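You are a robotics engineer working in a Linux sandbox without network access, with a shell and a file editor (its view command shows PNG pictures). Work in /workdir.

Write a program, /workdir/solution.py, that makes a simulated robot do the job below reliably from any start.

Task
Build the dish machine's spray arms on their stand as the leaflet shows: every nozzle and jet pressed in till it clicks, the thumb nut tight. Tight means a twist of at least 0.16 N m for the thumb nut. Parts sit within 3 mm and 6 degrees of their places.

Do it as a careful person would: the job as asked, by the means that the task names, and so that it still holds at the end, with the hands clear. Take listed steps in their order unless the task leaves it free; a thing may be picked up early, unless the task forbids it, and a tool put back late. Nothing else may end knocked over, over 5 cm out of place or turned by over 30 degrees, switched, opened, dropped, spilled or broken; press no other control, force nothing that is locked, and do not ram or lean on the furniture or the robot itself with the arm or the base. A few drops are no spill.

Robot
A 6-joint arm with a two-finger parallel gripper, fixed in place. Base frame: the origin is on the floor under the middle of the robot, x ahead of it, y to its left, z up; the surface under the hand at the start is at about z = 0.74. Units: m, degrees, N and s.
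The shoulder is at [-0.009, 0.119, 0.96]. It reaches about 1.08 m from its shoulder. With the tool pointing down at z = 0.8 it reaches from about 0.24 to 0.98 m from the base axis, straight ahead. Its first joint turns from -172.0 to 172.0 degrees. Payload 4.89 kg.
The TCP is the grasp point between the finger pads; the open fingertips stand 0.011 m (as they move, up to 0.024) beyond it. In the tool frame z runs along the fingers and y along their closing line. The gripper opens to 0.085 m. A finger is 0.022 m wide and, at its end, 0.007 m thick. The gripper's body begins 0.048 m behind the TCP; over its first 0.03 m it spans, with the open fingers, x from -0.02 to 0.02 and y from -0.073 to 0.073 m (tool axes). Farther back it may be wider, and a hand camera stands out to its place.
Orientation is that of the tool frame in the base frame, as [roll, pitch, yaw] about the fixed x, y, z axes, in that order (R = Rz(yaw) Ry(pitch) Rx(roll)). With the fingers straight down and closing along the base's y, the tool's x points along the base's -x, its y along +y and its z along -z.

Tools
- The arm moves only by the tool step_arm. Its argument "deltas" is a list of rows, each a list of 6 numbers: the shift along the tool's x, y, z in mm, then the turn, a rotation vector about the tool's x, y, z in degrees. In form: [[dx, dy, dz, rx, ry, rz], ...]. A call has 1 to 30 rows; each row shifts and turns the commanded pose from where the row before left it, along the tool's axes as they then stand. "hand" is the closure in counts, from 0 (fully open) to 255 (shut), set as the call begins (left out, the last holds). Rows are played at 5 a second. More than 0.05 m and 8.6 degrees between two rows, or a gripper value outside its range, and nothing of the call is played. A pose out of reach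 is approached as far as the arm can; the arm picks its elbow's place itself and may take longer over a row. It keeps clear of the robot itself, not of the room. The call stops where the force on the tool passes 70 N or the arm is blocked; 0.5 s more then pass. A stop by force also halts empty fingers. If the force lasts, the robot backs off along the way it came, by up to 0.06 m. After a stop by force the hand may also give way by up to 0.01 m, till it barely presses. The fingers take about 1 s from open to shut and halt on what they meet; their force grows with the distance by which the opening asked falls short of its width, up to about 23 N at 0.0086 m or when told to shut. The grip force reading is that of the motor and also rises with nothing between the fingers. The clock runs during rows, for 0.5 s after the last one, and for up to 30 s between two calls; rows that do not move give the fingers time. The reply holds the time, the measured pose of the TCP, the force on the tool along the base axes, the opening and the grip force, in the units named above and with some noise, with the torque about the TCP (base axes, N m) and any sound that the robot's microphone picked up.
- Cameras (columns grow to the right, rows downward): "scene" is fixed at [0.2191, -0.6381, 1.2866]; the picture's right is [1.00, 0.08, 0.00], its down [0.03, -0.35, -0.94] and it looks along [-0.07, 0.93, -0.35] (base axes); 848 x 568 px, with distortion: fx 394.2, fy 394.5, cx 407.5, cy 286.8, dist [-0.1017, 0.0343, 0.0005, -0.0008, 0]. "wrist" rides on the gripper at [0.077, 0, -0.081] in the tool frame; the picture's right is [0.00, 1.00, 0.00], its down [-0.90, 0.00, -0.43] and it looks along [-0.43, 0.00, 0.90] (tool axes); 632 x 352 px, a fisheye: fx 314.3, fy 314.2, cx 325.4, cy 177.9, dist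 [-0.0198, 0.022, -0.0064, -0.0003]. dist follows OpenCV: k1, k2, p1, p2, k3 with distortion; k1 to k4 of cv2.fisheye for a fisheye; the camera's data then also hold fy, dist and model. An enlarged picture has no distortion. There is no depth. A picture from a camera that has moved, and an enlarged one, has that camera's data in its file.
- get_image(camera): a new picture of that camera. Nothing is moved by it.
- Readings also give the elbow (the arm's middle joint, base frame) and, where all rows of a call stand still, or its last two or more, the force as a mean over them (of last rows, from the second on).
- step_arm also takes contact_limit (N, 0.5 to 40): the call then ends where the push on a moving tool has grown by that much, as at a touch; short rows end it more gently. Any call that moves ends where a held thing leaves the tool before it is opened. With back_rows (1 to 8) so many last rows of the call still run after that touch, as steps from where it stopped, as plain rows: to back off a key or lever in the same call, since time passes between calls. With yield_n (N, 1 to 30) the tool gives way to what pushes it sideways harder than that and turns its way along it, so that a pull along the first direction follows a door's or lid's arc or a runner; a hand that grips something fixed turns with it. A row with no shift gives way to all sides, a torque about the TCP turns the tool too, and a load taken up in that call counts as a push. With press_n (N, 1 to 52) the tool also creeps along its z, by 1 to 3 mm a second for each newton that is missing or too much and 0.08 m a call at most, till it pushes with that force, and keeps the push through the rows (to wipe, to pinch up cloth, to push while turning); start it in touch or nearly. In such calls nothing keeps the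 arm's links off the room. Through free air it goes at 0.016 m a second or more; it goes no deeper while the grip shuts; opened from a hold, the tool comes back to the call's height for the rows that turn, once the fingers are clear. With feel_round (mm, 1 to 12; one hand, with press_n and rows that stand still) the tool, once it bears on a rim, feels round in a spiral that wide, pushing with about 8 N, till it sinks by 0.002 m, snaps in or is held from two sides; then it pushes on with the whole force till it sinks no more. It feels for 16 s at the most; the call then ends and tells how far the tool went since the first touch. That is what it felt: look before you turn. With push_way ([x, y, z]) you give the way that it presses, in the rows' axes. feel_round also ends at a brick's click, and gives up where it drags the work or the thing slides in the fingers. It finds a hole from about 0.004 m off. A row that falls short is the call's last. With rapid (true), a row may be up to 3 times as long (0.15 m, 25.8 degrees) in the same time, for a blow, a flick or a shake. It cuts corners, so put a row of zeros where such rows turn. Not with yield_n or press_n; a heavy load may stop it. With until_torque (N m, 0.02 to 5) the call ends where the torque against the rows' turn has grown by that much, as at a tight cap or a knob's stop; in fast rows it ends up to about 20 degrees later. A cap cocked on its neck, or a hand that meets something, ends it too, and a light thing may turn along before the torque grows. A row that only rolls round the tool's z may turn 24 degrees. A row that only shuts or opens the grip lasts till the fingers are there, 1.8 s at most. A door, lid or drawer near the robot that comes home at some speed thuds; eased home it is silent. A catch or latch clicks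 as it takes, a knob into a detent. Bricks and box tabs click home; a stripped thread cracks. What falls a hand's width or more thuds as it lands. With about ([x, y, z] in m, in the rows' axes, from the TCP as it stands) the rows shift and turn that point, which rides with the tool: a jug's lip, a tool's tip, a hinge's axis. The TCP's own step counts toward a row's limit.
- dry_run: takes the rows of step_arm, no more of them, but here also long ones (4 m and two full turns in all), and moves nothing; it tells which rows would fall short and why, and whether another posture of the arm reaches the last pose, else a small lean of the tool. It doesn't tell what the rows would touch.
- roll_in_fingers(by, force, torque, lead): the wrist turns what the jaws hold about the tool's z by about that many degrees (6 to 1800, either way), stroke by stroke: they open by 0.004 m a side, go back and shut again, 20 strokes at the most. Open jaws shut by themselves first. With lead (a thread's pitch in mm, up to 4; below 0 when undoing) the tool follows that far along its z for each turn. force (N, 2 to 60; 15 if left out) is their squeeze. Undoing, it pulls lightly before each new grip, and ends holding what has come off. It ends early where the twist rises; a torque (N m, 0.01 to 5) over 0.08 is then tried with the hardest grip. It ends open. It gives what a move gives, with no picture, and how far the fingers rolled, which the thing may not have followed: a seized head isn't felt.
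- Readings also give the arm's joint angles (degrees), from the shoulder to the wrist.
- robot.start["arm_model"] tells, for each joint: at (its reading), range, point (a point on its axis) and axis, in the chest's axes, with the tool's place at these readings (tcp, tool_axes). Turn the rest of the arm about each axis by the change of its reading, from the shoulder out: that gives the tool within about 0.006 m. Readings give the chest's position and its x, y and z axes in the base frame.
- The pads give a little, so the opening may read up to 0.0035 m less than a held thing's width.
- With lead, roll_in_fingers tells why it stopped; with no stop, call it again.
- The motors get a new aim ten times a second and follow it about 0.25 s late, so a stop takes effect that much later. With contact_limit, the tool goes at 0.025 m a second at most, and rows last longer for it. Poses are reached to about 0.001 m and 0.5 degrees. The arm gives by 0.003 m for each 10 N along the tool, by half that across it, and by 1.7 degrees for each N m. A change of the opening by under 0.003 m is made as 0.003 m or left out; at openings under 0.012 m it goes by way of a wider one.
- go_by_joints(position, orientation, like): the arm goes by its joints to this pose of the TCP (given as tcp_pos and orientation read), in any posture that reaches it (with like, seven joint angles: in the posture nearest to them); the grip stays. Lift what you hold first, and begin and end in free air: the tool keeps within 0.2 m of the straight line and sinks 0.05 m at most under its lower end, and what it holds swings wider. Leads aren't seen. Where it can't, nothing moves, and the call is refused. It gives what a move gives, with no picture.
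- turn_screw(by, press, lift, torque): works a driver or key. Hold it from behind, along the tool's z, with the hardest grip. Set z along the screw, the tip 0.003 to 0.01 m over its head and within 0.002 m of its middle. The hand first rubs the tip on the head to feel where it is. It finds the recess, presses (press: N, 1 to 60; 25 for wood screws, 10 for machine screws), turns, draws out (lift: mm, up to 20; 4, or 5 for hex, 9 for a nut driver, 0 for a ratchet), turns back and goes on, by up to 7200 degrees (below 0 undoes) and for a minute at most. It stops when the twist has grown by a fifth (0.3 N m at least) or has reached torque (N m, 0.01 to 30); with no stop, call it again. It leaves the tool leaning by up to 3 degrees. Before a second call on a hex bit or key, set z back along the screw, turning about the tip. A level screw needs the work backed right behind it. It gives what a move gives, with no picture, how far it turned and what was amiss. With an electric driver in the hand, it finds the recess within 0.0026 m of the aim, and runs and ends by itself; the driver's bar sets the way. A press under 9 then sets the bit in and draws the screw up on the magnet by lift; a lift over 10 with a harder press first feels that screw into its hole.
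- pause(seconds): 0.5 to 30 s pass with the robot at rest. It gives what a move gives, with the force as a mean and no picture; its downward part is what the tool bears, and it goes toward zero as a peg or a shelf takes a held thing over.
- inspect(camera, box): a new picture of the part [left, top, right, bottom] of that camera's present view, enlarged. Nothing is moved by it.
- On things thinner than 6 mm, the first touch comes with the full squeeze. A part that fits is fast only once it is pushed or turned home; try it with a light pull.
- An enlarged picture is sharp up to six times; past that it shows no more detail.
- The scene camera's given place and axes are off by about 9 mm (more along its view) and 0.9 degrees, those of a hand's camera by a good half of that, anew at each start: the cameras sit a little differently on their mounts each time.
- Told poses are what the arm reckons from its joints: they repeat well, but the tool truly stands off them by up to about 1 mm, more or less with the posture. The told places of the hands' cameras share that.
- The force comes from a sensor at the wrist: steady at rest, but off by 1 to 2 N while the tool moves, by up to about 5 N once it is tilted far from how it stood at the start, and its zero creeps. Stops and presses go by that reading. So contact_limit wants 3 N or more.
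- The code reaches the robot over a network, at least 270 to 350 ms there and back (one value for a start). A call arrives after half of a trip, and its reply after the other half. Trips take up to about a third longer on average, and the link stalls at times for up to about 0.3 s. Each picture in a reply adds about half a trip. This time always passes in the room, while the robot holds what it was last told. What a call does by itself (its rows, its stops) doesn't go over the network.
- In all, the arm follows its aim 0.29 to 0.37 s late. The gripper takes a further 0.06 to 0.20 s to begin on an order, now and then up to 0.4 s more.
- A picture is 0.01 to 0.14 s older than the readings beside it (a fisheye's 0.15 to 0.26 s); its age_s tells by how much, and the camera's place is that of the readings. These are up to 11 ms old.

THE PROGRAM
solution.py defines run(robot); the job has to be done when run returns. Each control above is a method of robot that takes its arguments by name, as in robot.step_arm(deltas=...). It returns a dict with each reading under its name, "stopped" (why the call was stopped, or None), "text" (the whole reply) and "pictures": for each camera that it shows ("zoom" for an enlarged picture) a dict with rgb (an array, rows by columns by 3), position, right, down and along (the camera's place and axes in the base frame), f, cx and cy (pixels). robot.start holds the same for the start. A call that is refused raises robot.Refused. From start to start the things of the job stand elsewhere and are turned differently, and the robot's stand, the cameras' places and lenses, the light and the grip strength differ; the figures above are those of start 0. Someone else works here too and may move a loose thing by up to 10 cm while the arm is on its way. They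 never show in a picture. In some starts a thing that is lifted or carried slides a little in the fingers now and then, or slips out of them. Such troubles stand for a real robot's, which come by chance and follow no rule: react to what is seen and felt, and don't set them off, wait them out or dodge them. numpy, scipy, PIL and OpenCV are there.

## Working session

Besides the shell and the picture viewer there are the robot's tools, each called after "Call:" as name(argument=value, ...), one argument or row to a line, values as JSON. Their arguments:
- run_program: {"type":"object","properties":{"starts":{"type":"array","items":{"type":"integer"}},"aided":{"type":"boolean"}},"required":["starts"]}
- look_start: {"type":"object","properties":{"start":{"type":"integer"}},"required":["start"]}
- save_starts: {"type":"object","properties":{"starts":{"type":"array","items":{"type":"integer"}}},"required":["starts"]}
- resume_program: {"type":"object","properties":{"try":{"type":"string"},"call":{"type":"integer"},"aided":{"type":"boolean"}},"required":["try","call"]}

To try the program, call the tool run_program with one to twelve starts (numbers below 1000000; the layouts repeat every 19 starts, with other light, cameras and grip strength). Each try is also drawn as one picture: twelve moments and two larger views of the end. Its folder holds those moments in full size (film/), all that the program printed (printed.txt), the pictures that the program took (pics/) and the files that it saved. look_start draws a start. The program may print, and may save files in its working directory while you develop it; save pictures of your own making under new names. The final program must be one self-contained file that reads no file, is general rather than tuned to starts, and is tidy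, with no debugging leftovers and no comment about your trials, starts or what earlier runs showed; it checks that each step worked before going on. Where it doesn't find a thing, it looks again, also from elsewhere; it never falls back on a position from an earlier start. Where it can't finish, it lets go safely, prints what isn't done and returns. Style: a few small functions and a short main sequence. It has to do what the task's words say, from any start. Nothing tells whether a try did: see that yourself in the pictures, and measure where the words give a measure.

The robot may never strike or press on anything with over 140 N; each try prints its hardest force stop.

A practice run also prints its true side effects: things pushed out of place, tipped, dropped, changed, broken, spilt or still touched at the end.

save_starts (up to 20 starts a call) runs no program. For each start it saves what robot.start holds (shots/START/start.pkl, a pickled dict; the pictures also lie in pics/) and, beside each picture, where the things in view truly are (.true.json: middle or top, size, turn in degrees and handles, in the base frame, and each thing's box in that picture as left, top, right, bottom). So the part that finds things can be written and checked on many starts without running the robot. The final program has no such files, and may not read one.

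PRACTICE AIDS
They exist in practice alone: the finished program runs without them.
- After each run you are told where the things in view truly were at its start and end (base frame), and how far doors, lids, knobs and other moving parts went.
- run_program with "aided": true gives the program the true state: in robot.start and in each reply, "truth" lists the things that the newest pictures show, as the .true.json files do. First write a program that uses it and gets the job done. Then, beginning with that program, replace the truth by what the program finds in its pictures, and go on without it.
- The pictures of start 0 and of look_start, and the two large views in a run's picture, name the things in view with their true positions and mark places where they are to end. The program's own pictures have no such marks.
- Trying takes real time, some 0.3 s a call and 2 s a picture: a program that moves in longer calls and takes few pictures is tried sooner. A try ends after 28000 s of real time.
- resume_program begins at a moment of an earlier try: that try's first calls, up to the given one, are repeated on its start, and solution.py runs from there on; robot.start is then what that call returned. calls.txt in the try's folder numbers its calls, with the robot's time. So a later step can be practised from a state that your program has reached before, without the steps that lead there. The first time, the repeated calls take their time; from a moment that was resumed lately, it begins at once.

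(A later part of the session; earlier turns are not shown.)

Call:
run_program(
  starts=[80,81,82,83,84,85,86,87,88,89,90,91],
)

```text
start 80: the program ran to its end; ended at 1494 s after 535 calls; force stops 0; side effects: none; picture: runs/041_start80/film.png
truly, at the start (base frame, m): wash arm middle [0.332, 0.485, 0.751], turned 45.0 degrees; rinse arm middle [0.204, 0.607, 0.748], turned 92.0 degrees; thrust bearing middle [0.407, 0.209, 0.752], turned 74.0 degrees; spacer sleeve middle [0.668, 0.277, 0.757], turned -87.0 degrees; top washer middle [0.562, -0.085, 0.744], turned -67.0 degrees; wash nozzle middle [0.627, -0.031, 0.758], turned -14.0 degrees; wash nozzle middle [0.559, 0.285, 0.75], turned 167.0 degrees; wash nozzle middle [0.753, 0.217, 0.753], turned 57.0 degrees; wash nozzle middle [0.41, 0.057, 0.75], turned 1.0 degrees; wash nozzle middle [0.819, 0.191, 0.75], turned 24.0 degrees; wash nozzle middle [0.664, -0.006, 0.758], turned -85.0 degrees; rinse jet middle [0.484, 0.349, 0.748], turned 172.0 degrees; rinse jet middle [0.675, 0.205, 0.748], turned -95.0 degrees; rinse jet middle [0.842, 0.113, 0.748], turned -115.0 degrees; rinse jet middle [0.494, -0.014, 0.748], turned -179.0 degrees; thumb nut middle [0.736, -0.1, 0.749], turned -130.0 degrees
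truly, at the end (base frame, m): wash arm middle [0.473, 0.262, 0.781], turned 135.0 degrees; rinse arm middle [0.474, 0.262, 0.834], turned 45.0 degrees; spacer sleeve middle [0.474, 0.262, 0.809], turned -92.0 degrees; top washer middle [0.474, 0.261, 0.847], turned -60.0 degrees; wash nozzle middle [0.509, 0.227, 0.795], turned -4.0 degrees; wash nozzle middle [0.541, 0.195, 0.796], turned 32.0 degrees; wash nozzle middle [0.374, 0.361, 0.795], turned -135.0 degrees; wash nozzle middle [0.573, 0.163, 0.795], turned 30.0 degrees; wash nozzle middle [0.438, 0.297, 0.795], turned 76.0 degrees; wash nozzle middle [0.406, 0.329, 0.796], turned 167.0 degrees; rinse jet middle [0.542, 0.33, 0.846], turned -104.0 degrees; rinse jet middle [0.512, 0.3, 0.846], turned -42.0 degrees; rinse jet middle [0.435, 0.224, 0.846], turned -60.0 degrees; rinse jet middle [0.406, 0.194, 0.846], turned -83.0 degrees; thumb nut middle [0.474, 0.262, 0.861], turned -135.0 degrees
Setback: the arm was stopped in row 30: the held thing left the tool; the commanded pose is now the measured one.
The spray arms are built.

start 81: the program ran to its end; ended at 1568 s after 552 calls; force stops 0; side effects: none; picture: runs/041_start81/film.png
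truly, at the start (base frame, m): wash arm middle [0.482, 0.457, 0.751], turned 46.0 degrees; rinse arm middle [0.307, 0.493, 0.748], turned -101.0 degrees; thrust bearing middle [0.87, -0.108, 0.745], turned 145.0 degrees; spacer sleeve middle [0.768, 0.3, 0.757], turned 154.0 degrees; top washer middle [1.017, 0.026, 0.744], turned -27.0 degrees; wash nozzle middle [0.607, 0.23, 0.758], turned 149.0 degrees; wash nozzle middle [0.68, 0.151, 0.75], turned 134.0 degrees; wash nozzle middle [0.704, 0.221, 0.75], turned 153.0 degrees; wash nozzle middle [0.624, 0.289, 0.758], turned -44.0 degrees; wash nozzle middle [0.786, 0.146, 0.75], turned 142.0 degrees; wash nozzle middle [0.718, -0.068, 0.75], turned -146.0 degrees; rinse jet middle [0.692, 0.098, 0.748], turned 67.0 degrees; rinse jet middle [0.714, 0.065, 0.748], turned 135.0 degrees; rinse jet middle [0.783, -0.08, 0.756], turned -45.0 degrees; rinse jet middle [0.75, -0.11, 0.748], turned -103.0 degrees; thumb nut middle [0.848, 0.237, 0.749], turned 134.0 degrees
truly, at the end (base frame, m): wash arm middle [0.615, 0.262, 0.781], turned 135.0 degrees; rinse arm middle [0.615, 0.263, 0.834], turned -135.0 degrees; thrust bearing middle [0.615, 0.263, 0.765], turned -136.0 degrees; spacer sleeve middle [0.615, 0.262, 0.809], turned 153.0 degrees; top washer middle [0.615, 0.262, 0.847], turned 25.0 degrees; wash nozzle middle [0.579, 0.297, 0.795], turned 12.0 degrees; wash nozzle middle [0.682, 0.195, 0.795], turned -32.0 degrees; wash nozzle middle [0.547, 0.329, 0.795], turned 66.0 degrees; wash nozzle middle [0.515, 0.361, 0.795], turned 13.0 degrees; wash nozzle middle [0.65, 0.227, 0.795], turned -13.0 degrees; wash nozzle middle [0.714, 0.164, 0.795], turned 1.0 degrees; rinse jet middle [0.653, 0.301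, 0.846], turned -39.0 degrees; rinse jet middle [0.577, 0.224, 0.846], turned 157.0 degrees; rinse jet middle [0.547, 0.195, 0.846], turned -103.0 degrees; rinse jet middle [0.683, 0.33, 0.846], turned -30.0 degrees; thumb nut middle [0.615, 0.262, 0.861], turned 138.0 degrees
Setback: the arm was stopped in row 30: the held thing left the tool; the commanded pose is now the measured one.
The spray arms are built.

start 82: the program ran to its end; ended at 1635 s after 581 calls; force stops 0; side effects: none; picture: runs/041_start82/film.png
truly, at the start (base frame, m): wash arm middle [0.562, 0.218, 0.751], turned -63.0 degrees; rinse arm middle [0.583, -0.015, 0.748], turned -178.0 degrees; thrust bearing middle [0.742, -0.25, 0.745], turned 7.0 degrees; spacer sleeve middle [0.536, -0.389, 0.757], turned -150.0 degrees; top washer middle [0.595, -0.321, 0.75], turned -86.0 degrees; wash nozzle middle [0.607, -0.149, 0.75], turned -96.0 degrees; wash nozzle middle [0.532, -0.514, 0.758], turned 68.0 degrees; wash nozzle middle [0.506, -0.621, 0.75], turned -123.0 degrees; wash nozzle middle [0.662, -0.24, 0.75], turned -3.0 degrees; wash nozzle middle [0.703, -0.639, 0.75], turned 20.0 degrees; wash nozzle middle [0.503, -0.237, 0.75], turned -44.0 degrees; rinse jet middle [0.598, -0.545, 0.756], turned 63.0 degrees; rinse jet middle [0.461, -0.236, 0.748], turned 113.0 degrees; rinse jet middle [0.773, -0.454, 0.748], turned -58.0 degrees; rinse jet middle [0.385, -0.592, 0.748], turned 68.0 degrees; thumb nut middle [0.646, -0.654, 0.749], turned -90.0 degrees
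truly, at the end (base frame, m): wash arm middle [0.569, -0.199, 0.781], turned -90.0 degrees; rinse arm middle [0.571, -0.199, 0.834], turned -180.0 degrees; spacer sleeve middle [0.57, -0.2, 0.809], turned -149.0 degrees; top washer middle [0.57, -0.2, 0.847], turned -97.0 degrees; wash nozzle middle [0.569, -0.149, 0.795], turned 132.0 degrees; wash nozzle middle [0.569, -0.249, 0.796], turned -40.0 degrees; wash nozzle middle [0.57, -0.059, 0.795], turned -18.0 degrees; wash nozzle middle [0.569, -0.339, 0.796], turned -2.0 degrees; wash nozzle middle [0.57, -0.104, 0.795], turned 32.0 degrees; wash nozzle middle [0.569, -0.294, 0.795], turned 31.0 degrees; rinse jet middle [0.667, -0.199, 0.846], turned -89.0 degrees; rinse jet middle [0.517, -0.2, 0.846], turned 120.0 degrees; rinse jet middle [0.625, -0.199, 0.846], turned -55.0 degrees; rinse jet middle [0.475, -0.2, 0.846], turned 14.0 degrees; thumb nut middle [0.57, -0.2, 0.861], turned -89.0 degrees
Setback: the rinse jet is not in the fingers.
The spray arms are built.

start 83: the program ran to its end; ended at 1581 s after 521 calls; force stops 0; side effects: none; picture: runs/041_start83/film.png
truly, at the start (base frame, m): wash arm middle [0.322, 0.208, 0.751], turned 124.0 degrees; rinse arm middle [0.283, 0.516, 0.748], turned 100.0 degrees; thrust bearing middle [0.454, 0.035, 0.745], turned 115.0 degrees; spacer sleeve middle [0.658, 0.207, 0.757], turned -19.0 degrees; top washer middle [0.712, 0.123, 0.744], turned 108.0 degrees; wash nozzle middle [0.83, 0.001, 0.758], turned -80.0 degrees; wash nozzle middle [0.774, 0.226, 0.75], turned -180.0 degrees; wash nozzle middle [0.62, 0.131, 0.756], turned 124.0 degrees; wash nozzle middle [0.679, 0.03, 0.75], turned -128.0 degrees;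 wash nozzle middle [0.568, -0.094, 0.75], turned 140.0 degrees; wash nozzle middle [0.566, 0.004, 0.75], turned -140.0 degrees; rinse jet middle [0.735, 0.212, 0.748], turned 1.0 degrees; rinse jet middle [0.864, 0.113, 0.749], turned 11.0 degrees; rinse jet middle [0.585, 0.064, 0.748], turned 57.0 degrees; rinse jet middle [0.833, -0.138, 0.748], turned -71.0 degrees; thumb nut middle [0.739, -0.232, 0.749], turned 108.0 degrees
truly, at the end (base frame, m): wash arm middle [0.544, 0.191, 0.781], turned 135.0 degrees; rinse arm middle [0.544, 0.191, 0.834], turned 45.0 degrees; spacer sleeve middle [0.545, 0.192, 0.809], turned -17.0 degrees; top washer middle [0.544, 0.191, 0.847], turned 120.0 degrees; wash nozzle middle [0.446, 0.291, 0.795], turned 93.0 degrees; wash nozzle middle [0.643, 0.092, 0.795], turned -90.0 degrees; wash nozzle middle [0.579, 0.156, 0.795], turned 12.0 degrees; wash nozzle middle [0.509, 0.227, 0.795], turned 178.0 degrees; wash nozzle middle [0.611, 0.124, 0.795], turned 34.0 degrees; wash nozzle middle [0.477, 0.259, 0.795], turned 164.0 degrees; rinse jet middle [0.476, 0.123, 0.846], turned -71.0 degrees; rinse jet middle [0.612, 0.259, 0.846], turned 30.0 degrees; rinse jet middle [0.582, 0.23, 0.846], turned -13.0 degrees; rinse jet middle [0.506, 0.153, 0.846], turned -51.0 degrees; thumb nut middle [0.544, 0.191, 0.861], turned 105.0 degrees
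The spray arms are built.

start 84: the program ran to its end; ended at 1682 s after 627 calls; force stops 0; side effects: none; picture: runs/041_start84/film.png
truly, at the start (base frame, m): wash arm middle [0.434, 0.435, 0.751], turned -178.0 degrees; rinse arm middle [0.286, 0.656, 0.748], turned 83.0 degrees; thrust bearing middle [0.593, 0.029, 0.745], turned 136.0 degrees; spacer sleeve middle [0.528, 0.059, 0.757], turned -167.0 degrees; top washer middle [0.691, 0.397, 0.744], turned -96.0 degrees; wash nozzle middle [0.724, -0.131, 0.75], turned 73.0 degrees; wash nozzle middle [0.717, 0.341, 0.75], turned -26.0 degrees; wash nozzle middle [0.801, -0.103, 0.75], turned 157.0 degrees; wash nozzle middle [0.465, 0.141, 0.75], turned 1.0 degrees; wash nozzle middle [0.749, 0.159, 0.75], turned -175.0 degrees; wash nozzle middle [0.641, -0.107, 0.75], turned 95.0 degrees; rinse jet middle [0.518, 0.141, 0.748], turned 31.0 degrees; rinse jet middle [0.55, 0.125, 0.748], turned -150.0 degrees; rinse jet middle [0.588, -0.039, 0.748], turned 13.0 degrees; rinse jet middle [0.639, 0.104, 0.748], turned 0.0 degrees; thumb nut middle [0.811, 0.237, 0.749], turned 169.0 degrees
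truly, at the end (base frame, m): wash arm middle [0.544, 0.261, 0.781], turned 135.0 degrees; rinse arm middle [0.544, 0.262, 0.834], turned 45.0 degrees; spacer sleeve middle [0.545, 0.261, 0.809], turned -169.0 degrees; top washer middle [0.544, 0.261, 0.847], turned -111.0 degrees; wash nozzle middle [0.579, 0.226, 0.795], turned 2.0 degrees; wash nozzle middle [0.611, 0.194, 0.796], turned -30.0 degrees; wash nozzle middle [0.509, 0.297, 0.795], turned -137.0 degrees; wash nozzle middle [0.445, 0.36, 0.795], turned 62.0 degrees; wash nozzle middle [0.643, 0.162, 0.795], turned 76.0 degrees; wash nozzle middle [0.477, 0.329, 0.795], turned 93.0 degrees; rinse jet middle [0.476, 0.194, 0.846], turned -16.0 degrees; rinse jet middle [0.612, 0.33, 0.846], turned -52.0 degrees; rinse jet middle [0.506, 0.224, 0.846], turned -36.0 degrees; rinse jet middle [0.582, 0.301, 0.846], turned 31.0 degrees; thumb nut middle [0.544, 0.262, 0.861], turned 169.0 degrees
Setback: the thrust bearing is not in the fingers.
Setback: the wash arm is not held by its sides.
The spray arms are built.

start 85: the program ran to its end; ended at 1579 s after 552 calls; force stops 0; side effects: none; picture: runs/041_start85/film.png
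truly, at the start (base frame, m): wash arm middle [0.438, 0.364, 0.751], turned 68.0 degrees; rinse arm middle [0.367, 0.538, 0.748], turned -140.0 degrees; thrust bearing middle [0.956, 0.087, 0.745], turned -150.0 degrees; spacer sleeve middle [0.602, 0.065, 0.757], turned 65.0 degrees; top washer middle [0.695, 0.24, 0.744], turned 156.0 degrees; wash nozzle middle [0.714, 0.323, 0.75], turned 20.0 degrees; wash nozzle middle [0.778, -0.167, 0.75], turned -26.0 degrees; wash nozzle middle [0.657, -0.102, 0.75], turned 165.0 degrees; wash nozzle middle [0.622, 0.13, 0.75], turned -148.0 degrees; wash nozzle middle [0.569, -0.046, 0.75], turned -55.0 degrees; wash nozzle middle [0.978, -0.012, 0.75], turned 76.0 degrees; rinse jet middle [0.71, 0.205, 0.748], turned 178.0 degrees; rinse jet middle [0.774, -0.031, 0.756], turned -37.0 degrees; rinse jet middle [0.948, -0.04, 0.748], turned 128.0 degrees; rinse jet middle [0.569, 0.201, 0.756], turned 175.0 degrees; thumb nut middle [0.434, 0.131, 0.749], turned 166.0 degrees
truly, at the end (base frame, m): wash arm middle [0.579, 0.227, 0.781], turned 135.0 degrees; rinse arm middle [0.579, 0.226, 0.834], turned -135.0 degrees; thrust bearing middle [0.579, 0.226, 0.765], turned -153.0 degrees; spacer sleeve middle [0.58, 0.227, 0.809], turned 62.0 degrees; top washer middle [0.579, 0.226, 0.847], turned 129.0 degrees; wash nozzle middle [0.48, 0.325, 0.795], turned 43.0 degrees; wash nozzle middle [0.512, 0.294, 0.795], turned 73.0 degrees; wash nozzle middle [0.678, 0.128, 0.795], turned -120.0 degrees; wash nozzle middle [0.646, 0.16, 0.795], turned -107.0 degrees; wash nozzle middle [0.615, 0.191, 0.795], turned 3.0 degrees; wash nozzle middle [0.544, 0.262, 0.795], turned 63.0 degrees; rinse jet middle [0.511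, 0.158, 0.846], turned -48.0 degrees; rinse jet middle [0.541, 0.188, 0.846], turned 45.0 degrees; rinse jet middle [0.647, 0.294, 0.846], turned -43.0 degrees; rinse jet middle [0.617, 0.265, 0.846], turned -36.0 degrees; thumb nut middle [0.58, 0.226, 0.861], turned 170.0 degrees
The spray arms are built.

start 86: the program ran to its end; ended at 1562 s after 564 calls; force stops 0; side effects: none; picture: runs/041_start86/film.png
truly, at the start (base frame, m): wash arm middle [0.796, -0.244, 0.751], turned 137.0 degrees; rinse arm middle [0.569, -0.238, 0.748], turned -175.0 degrees; thrust bearing middle [0.536, -0.58, 0.745], turned -66.0 degrees; spacer sleeve middle [0.34, -0.384, 0.757], turned -58.0 degrees; top washer middle [0.359, -0.466, 0.744], turned 71.0 degrees; wash nozzle middle [0.282, -0.767, 0.75], turned -106.0 degrees; wash nozzle middle [0.389, -0.547, 0.75], turned 24.0 degrees; wash nozzle middle [0.428, -0.403, 0.75], turned -30.0 degrees; wash nozzle middle [0.371, -0.785, 0.75], turned -75.0 degrees; wash nozzle middle [0.2, -0.458, 0.75], turned 11.0 degrees; wash nozzle middle [0.303, -0.64, 0.758], turned -80.0 degrees; rinse jet middle [0.242, -0.697, 0.748], turned 180.0 degrees; rinse jet middle [0.26, -0.487, 0.756], turned -127.0 degrees; rinse jet middle [0.143, -0.589, 0.748], turned -167.0 degrees; rinse jet middle [0.192, -0.631, 0.748], turned -135.0 degrees; thumb nut middle [0.282, -0.849, 0.749], turned -105.0 degrees
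truly, at the end (base frame, m): wash arm middle [0.544, -0.404, 0.781], turned -135.0 degrees; rinse arm middle [0.544, -0.404, 0.834], turned -45.0 degrees; spacer sleeve middle [0.545, -0.403, 0.809], turned -59.0 degrees; top washer middle [0.545, -0.404, 0.847], turned 42.0 degrees; wash nozzle middle [0.58, -0.369, 0.796], turned 2.0 degrees; wash nozzle middle [0.509, -0.439, 0.795], turned 163.0 degrees; wash nozzle middle [0.477, -0.471, 0.795], turned -136.0 degrees; wash nozzle middle [0.446, -0.503, 0.795], turned 165.0 degrees; wash nozzle middle [0.643, -0.305, 0.795], turned 13.0 degrees; wash nozzle middle [0.611, -0.337, 0.795], turned 119.0 degrees; rinse jet middle [0.476, -0.336, 0.846], turned -164.0 degrees; rinse jet middle [0.506, -0.366, 0.846], turned -149.0 degrees; rinse jet middle [0.583, -0.442, 0.846], turned -107.0 degrees; rinse jet middle [0.612, -0.472, 0.846], turned -44.0 degrees; thumb nut middle [0.544, -0.403, 0.861], turned -104.0 degrees
The spray arms are built.

start 87: the program ran to its end; ended at 1654 s after 575 calls; force stops 0; side effects: none; picture: runs/041_start87/film.png
truly, at the start (base frame, m): wash arm middle [0.43, 0.357, 0.751], turned -109.0 degrees; rinse arm middle [0.269, 0.581, 0.748], turned -22.0 degrees; thrust bearing middle [0.786, -0.144, 0.749], turned 151.0 degrees; spacer sleeve middle [0.785, 0.238, 0.757], turned -33.0 degrees; top washer middle [0.536, 0.222, 0.75], turned 67.0 degrees; wash nozzle middle [0.633, 0.08, 0.75], turned 28.0 degrees; wash nozzle middle [0.902, -0.047, 0.75], turned 1.0 degrees; wash nozzle middle [0.583, 0.279, 0.75], turned -153.0 degrees; wash nozzle middle [0.766, 0.128, 0.75], turned -25.0 degrees; wash nozzle middle [0.96, 0.007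, 0.75], turned -170.0 degrees; wash nozzle middle [0.651, -0.103, 0.75], turned -19.0 degrees; rinse jet middle [0.937, 0.056, 0.756], turned -40.0 degrees; rinse jet middle [0.582, 0.042, 0.748], turned 123.0 degrees; rinse jet middle [0.722, -0.002, 0.756], turned -179.0 degrees; rinse jet middle [0.745, 0.216, 0.748], turned -20.0 degrees; thumb nut middle [0.708, -0.169, 0.749], turned -127.0 degrees
truly, at the end (base frame, m): wash arm middle [0.579, 0.227, 0.781], turned -45.0 degrees; rinse arm middle [0.58, 0.227, 0.834], turned 45.0 degrees; spacer sleeve middle [0.58, 0.226, 0.809], turned -38.0 degrees; top washer middle [0.58, 0.226, 0.847], turned 35.0 degrees; wash nozzle middle [0.615, 0.191, 0.795], turned 0.0 degrees; wash nozzle middle [0.48, 0.325, 0.796], turned 61.0 degrees; wash nozzle middle [0.544, 0.262, 0.796], turned 165.0 degrees; wash nozzle middle [0.647, 0.16, 0.795], turned -16.0 degrees; wash nozzle middle [0.679, 0.128, 0.795], turned -59.0 degrees; wash nozzle middle [0.512, 0.293, 0.795], turned 58.0 degrees; rinse jet middle [0.648, 0.295, 0.846], turned -44.0 degrees; rinse jet middle [0.542, 0.188, 0.846], turned 157.0 degrees; rinse jet middle [0.618, 0.265, 0.846], turned -90.0 degrees; rinse jet middle [0.512, 0.159, 0.846], turned -15.0 degrees; thumb nut middle [0.58, 0.226, 0.861], turned -118.0 degrees
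Setback: the wash nozzle is not in the fingers.
Setback: the fingers met something over the rinse jet.
The spray arms are built.

start 88: the program ran to its end; ended at 1579 s after 586 calls; force stops 0; side effects: none; picture: runs/041_start88/film.png
truly, at the start (base frame, m): wash arm middle [0.486, 0.425, 0.751], turned 42.0 degrees; rinse arm middle [0.51, 0.599, 0.748], turned -116.0 degrees; thrust bearing middle [0.729, -0.132, 0.745], turned -77.0 degrees; spacer sleeve middle [0.776, 0.168, 0.757], turned -57.0 degrees; top washer middle [0.837, 0.251, 0.744], turned 157.0 degrees; wash nozzle middle [1.003, 0.107, 0.75], turned 179.0 degrees; wash nozzle middle [0.88, -0.08, 0.75], turned 111.0 degrees; wash nozzle middle [0.659, -0.07, 0.75], turned 8.0 degrees; wash nozzle middle [1.016, 0.029, 0.75], turned -67.0 degrees; wash nozzle middle [0.863, -0.038, 0.758], turned 11.0 degrees; wash nozzle middle [0.59, 0.139, 0.75], turned 101.0 degrees; rinse jet middle [0.852, -0.136, 0.748], turned 83.0 degrees; rinse jet middle [0.749, 0.273, 0.748], turned -138.0 degrees; rinse jet middle [0.904, 0.228, 0.748], turned 94.0 degrees; rinse jet middle [0.602, -0.015, 0.748], turned 99.0 degrees; thumb nut middle [0.657, 0.105, 0.749], turned -103.0 degrees
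truly, at the end (base frame, m): wash arm middle [0.614, 0.262, 0.781], turned -45.0 degrees; rinse arm middle [0.615, 0.263, 0.834], turned -135.0 degrees; thrust bearing middle [0.616, 0.262, 0.765], turned -105.0 degrees; spacer sleeve middle [0.615, 0.262, 0.809], turned -61.0 degrees; top washer middle [0.615, 0.262, 0.847], turned 159.0 degrees; wash nozzle middle [0.714, 0.163, 0.795], turned -52.0 degrees; wash nozzle middle [0.547, 0.329, 0.795], turned 75.0 degrees; wash nozzle middle [0.65, 0.227, 0.796], turned -14.0 degrees; wash nozzle middle [0.515, 0.361, 0.796], turned -91.0 degrees; wash nozzle middle [0.682, 0.195, 0.796], turned 74.0 degrees; wash nozzle middle [0.579, 0.297, 0.796], turned 76.0 degrees; rinse jet middle [0.653, 0.301, 0.846], turned -29.0 degrees; rinse jet middle [0.547, 0.195, 0.846], turned -105.0 degrees; rinse jet middle [0.577, 0.224, 0.846], turned -29.0 degrees; rinse jet middle [0.683, 0.331, 0.846], turned -46.0 degrees; thumb nut middle [0.615, 0.262, 0.861], turned -105.0 degrees
Setback: the wash arm is not in the fingers.
The spray arms are built.

start 89: the program ran to its end; ended at 1563 s after 544 calls; force stops 0; side effects: none; picture: runs/041_start89/film.png
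truly, at the start (base frame, m): wash arm middle [0.286, 0.346, 0.751], turned -129.0 degrees; rinse arm middle [0.111, 0.453, 0.748], turned -97.0 degrees; thrust bearing middle [0.626, 0.201, 0.745], turned 10.0 degrees; spacer sleeve middle [0.784, -0.112, 0.757], turned 145.0 degrees; top washer middle [0.435, 0.01, 0.744], turned -149.0 degrees; wash nozzle middle [0.512, 0.15, 0.756], turned 67.0 degrees; wash nozzle middle [0.517, 0.041, 0.75], turned -7.0 degrees; wash nozzle middle [0.517, -0.123, 0.75], turned 124.0 degrees; wash nozzle middle [0.711, -0.164, 0.75], turned 28.0 degrees; wash nozzle middle [0.855, -0.056, 0.75], turned 177.0 degrees; wash nozzle middle [0.727, 0.158, 0.75], turned 60.0 degrees; rinse jet middle [0.502, -0.001, 0.748], turned -43.0 degrees; rinse jet middle [0.546, -0.016, 0.75], turned 135.0 degrees; rinse jet middle [0.708, 0.214, 0.748], turned -66.0 degrees; rinse jet middle [0.453, 0.073, 0.748], turned 22.0 degrees; thumb nut middle [0.902, 0.045, 0.749], turned 104.0 degrees
truly, at the end (base frame, m): wash arm middle [0.474, 0.19, 0.781], turned -45.0 degrees; rinse arm middle [0.473, 0.191, 0.834], turned -135.0 degrees; spacer sleeve middle [0.474, 0.191, 0.809], turned 142.0 degrees; top washer middle [0.473, 0.19, 0.847], turned -161.0 degrees; wash nozzle middle [0.407, 0.258, 0.795], turned 43.0 degrees; wash nozzle middle [0.541, 0.123, 0.795], turned -13.0 degrees; wash nozzle middle [0.375, 0.29, 0.796], turned -63.0 degrees; wash nozzle middle [0.439, 0.226, 0.795], turned 93.0 degrees; wash nozzle middle [0.573, 0.091, 0.795], turned 41.0 degrees; wash nozzle middle [0.509, 0.155, 0.795], turned 2.0 degrees; rinse jet middle [0.511, 0.23, 0.846], turned -27.0 degrees; rinse jet middle [0.541, 0.26, 0.846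], turned 60.0 degrees; rinse jet middle [0.406, 0.123, 0.846], turned -60.0 degrees; rinse jet middle [0.435, 0.153, 0.846], turned 104.0 degrees; thumb nut middle [0.474, 0.191, 0.861], turned 105.0 degrees; spray arm leaflet middle [0.733, 0.421, 0.873], turned -47.0 degrees
Setback: the rinse jet is not where it was.
The spray arms are built.

start 90: the program ran to its end; ended at 1655 s after 571 calls; force stops 0; side effects: none; picture: runs/041_start90/film.png
truly, at the start (base frame, m): wash arm middle [0.378, 0.577, 0.751], turned -149.0 degrees; rinse arm middle [0.259, 0.676, 0.748], turned -136.0 degrees; thrust bearing middle [0.601, 0.469, 0.752], turned 136.0 degrees; spacer sleeve middle [0.605, 0.247, 0.757], turned -93.0 degrees; top washer middle [0.433, 0.278, 0.744], turned 52.0 degrees; wash nozzle middle [0.721, 0.275, 0.75], turned -171.0 degrees; wash nozzle middle [0.66, 0.398, 0.75], turned 112.0 degrees; wash nozzle middle [0.727, 0.19, 0.758], turned 105.0 degrees; wash nozzle middle [0.892, 0.152, 0.75], turned 58.0 degrees; wash nozzle middle [0.582, 0.122, 0.75], turned -77.0 degrees; wash nozzle middle [0.695, -0.009, 0.75], turned 32.0 degrees; rinse jet middle [0.644, 0.009, 0.748], turned -139.0 degrees; rinse jet middle [0.555, 0.273, 0.748], turned 33.0 degrees; rinse jet middle [0.738, 0.383, 0.748], turned 65.0 degrees; rinse jet middle [0.61, 0.331, 0.754], turned 133.0 degrees; thumb nut middle [0.957, 0.351, 0.749], turned -159.0 degrees
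truly, at the end (base frame, m): wash arm middle [0.545, 0.403, 0.781], turned 135.0 degrees; rinse arm middle [0.545, 0.403, 0.834], turned -135.0 degrees; spacer sleeve middle [0.545, 0.403, 0.809], turned -79.0 degrees; top washer middle [0.545, 0.403, 0.847], turned 60.0 degrees; wash nozzle middle [0.644, 0.304, 0.795], turned -49.0 degrees; wash nozzle middle [0.447, 0.502, 0.795], turned -138.0 degrees; wash nozzle middle [0.612, 0.336, 0.795], turned 121.0 degrees; wash nozzle middle [0.478, 0.47, 0.795], turned 78.0 degrees; wash nozzle middle [0.581, 0.368, 0.796], turned 0.0 degrees; wash nozzle middle [0.51, 0.439, 0.796], turned 89.0 degrees; rinse jet middle [0.507, 0.365, 0.846], turned -54.0 degrees; rinse jet middle [0.477, 0.335, 0.846], turned -18.0 degrees; rinse jet middle [0.613, 0.471, 0.846], turned -36.0 degrees; rinse jet middle [0.583, 0.441, 0.846], turned -43.0 degrees; thumb nut middle [0.544, 0.403, 0.861], turned -165.0 degrees
Setback: the thrust bearing is not in the fingers.
The spray arms are built.

start 91: the program ran to its end; ended at 1561 s after 547 calls; force stops 0; side effects: none; picture: runs/041_start91/film.png
truly, at the start (base frame, m): wash arm middle [0.639, 0.358, 0.751], turned 115.0 degrees; rinse arm middle [0.243, 0.577, 0.748], turned 14.0 degrees; thrust bearing middle [0.616, -0.079, 0.745], turned -10.0 degrees; spacer sleeve middle [0.573, -0.019, 0.757], turned -170.0 degrees; top washer middle [0.38, 0.246, 0.744], turned 150.0 degrees; wash nozzle middle [0.793, -0.015, 0.75], turned -33.0 degrees; wash nozzle middle [0.805, -0.061, 0.75], turned -25.0 degrees; wash nozzle middle [0.846, 0.078, 0.758], turned 44.0 degrees; wash nozzle middle [0.577, 0.059, 0.75], turned 46.0 degrees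; wash nozzle middle [0.542, 0.141, 0.75], turned -66.0 degrees; wash nozzle middle [0.898, 0.201, 0.75], turned -99.0 degrees; rinse jet middle [0.913, 0.081, 0.748], turned -11.0 degrees; rinse jet middle [0.541, 0.25, 0.754], turned 27.0 degrees; rinse jet middle [0.912, 0.159, 0.748], turned -101.0 degrees; rinse jet middle [0.506, 0.161, 0.748], turned -28.0 degrees; thumb nut middle [0.714, 0.065, 0.757], turned -51.0 degrees
truly, at the end (base frame, m): wash arm middle [0.508, 0.297, 0.781], turned 135.0 degrees; rinse arm middle [0.508, 0.297, 0.834], turned 45.0 degrees; spacer sleeve middle [0.509, 0.297, 0.809], turned -166.0 degrees; top washer middle [0.509, 0.297, 0.847], turned 153.0 degrees; wash nozzle middle [0.544, 0.262, 0.796], turned -13.0 degrees; wash nozzle middle [0.441, 0.364, 0.795], turned 53.0 degrees; wash nozzle middle [0.473, 0.332, 0.795], turned 74.0 degrees; wash nozzle middle [0.409, 0.396, 0.795], turned 34.0 degrees; wash nozzle middle [0.575, 0.23, 0.795], turned -16.0 degrees; wash nozzle middle [0.607, 0.198, 0.796], turned -30.0 degrees; rinse jet middle [0.47, 0.259, 0.846], turned -31.0 degrees; rinse jet middle [0.576, 0.365, 0.846], turned -29.0 degrees; rinse jet middle [0.546, 0.335, 0.846], turned -44.0 degrees; rinse jet middle [0.441, 0.229, 0.846], turned -47.0 degrees; thumb nut middle [0.509, 0.297, 0.861], turned -45.0 degrees
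Setback: the wash nozzle is not where it was.
Setback: the wash nozzle is no longer there.
The spray arms are built.
```

```bash
cd /workdir && cp solution.py dev/good_041.py && ls runs/041_start87 && tail -14 runs/041_start87/calls.txt | cut -c1-200 && ls runs/041_start87/film | head -20; cat > /tmp/a1.py <<'E'
import glob,cv2,numpy as np,sys
ims=[]
for d in sorted(glob.glob(f'/workdir/runs/{sys.argv[1]}_start*'),key=lambda d:int(d.split('start')[-1])):
    f=sorted(glob.glob(d+'/pics/*zoom.png'),key=lambda f:int(f.split('/')[-1].split('_')[0]))[-1]
    im=cv2.resize(cv2.imread(f),(400,400)); cv2.putText(im,d.split('start')[-1],(5,35),0,1.1,(0,0,255),3); ims.append(im)
while len(ims)%4: ims.append(ims[0]*0)
cv2.imwrite('/workdir/v/a1.png',np.vstack([np.hstack(ims[i:i+4]) for i in range(0,len(ims),4)]))
E
python3 /tmp/a1.py 041
```

```text
calls.txt
film
film.png
pics
printed.txt
solution.py
562 1448.2 s step_arm
563 1449.7 s step_arm
564 1451.2 s step_arm
565 1454.5 s step_arm
566 1454.8 s inspect
567 1458.8 s step_arm
568 1460.8 s step_arm
569 1528.2 s roll_in_fingers
570 1596.3 s roll_in_fingers
571 1643.1 s roll_in_fingers
572 1644.8 s step_arm
573 1648.7 s step_arm
574 1649.0 s inspect
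575 1654.0 s step_arm
00_0s.png
01_40s.png
02_116s.png
03_185s.png
04_265s.png
05_370s.png
06_579s.png
07_802s.png
08_1048s.png
09_1228s.png
10_1435s.png
11_1654s.png
```

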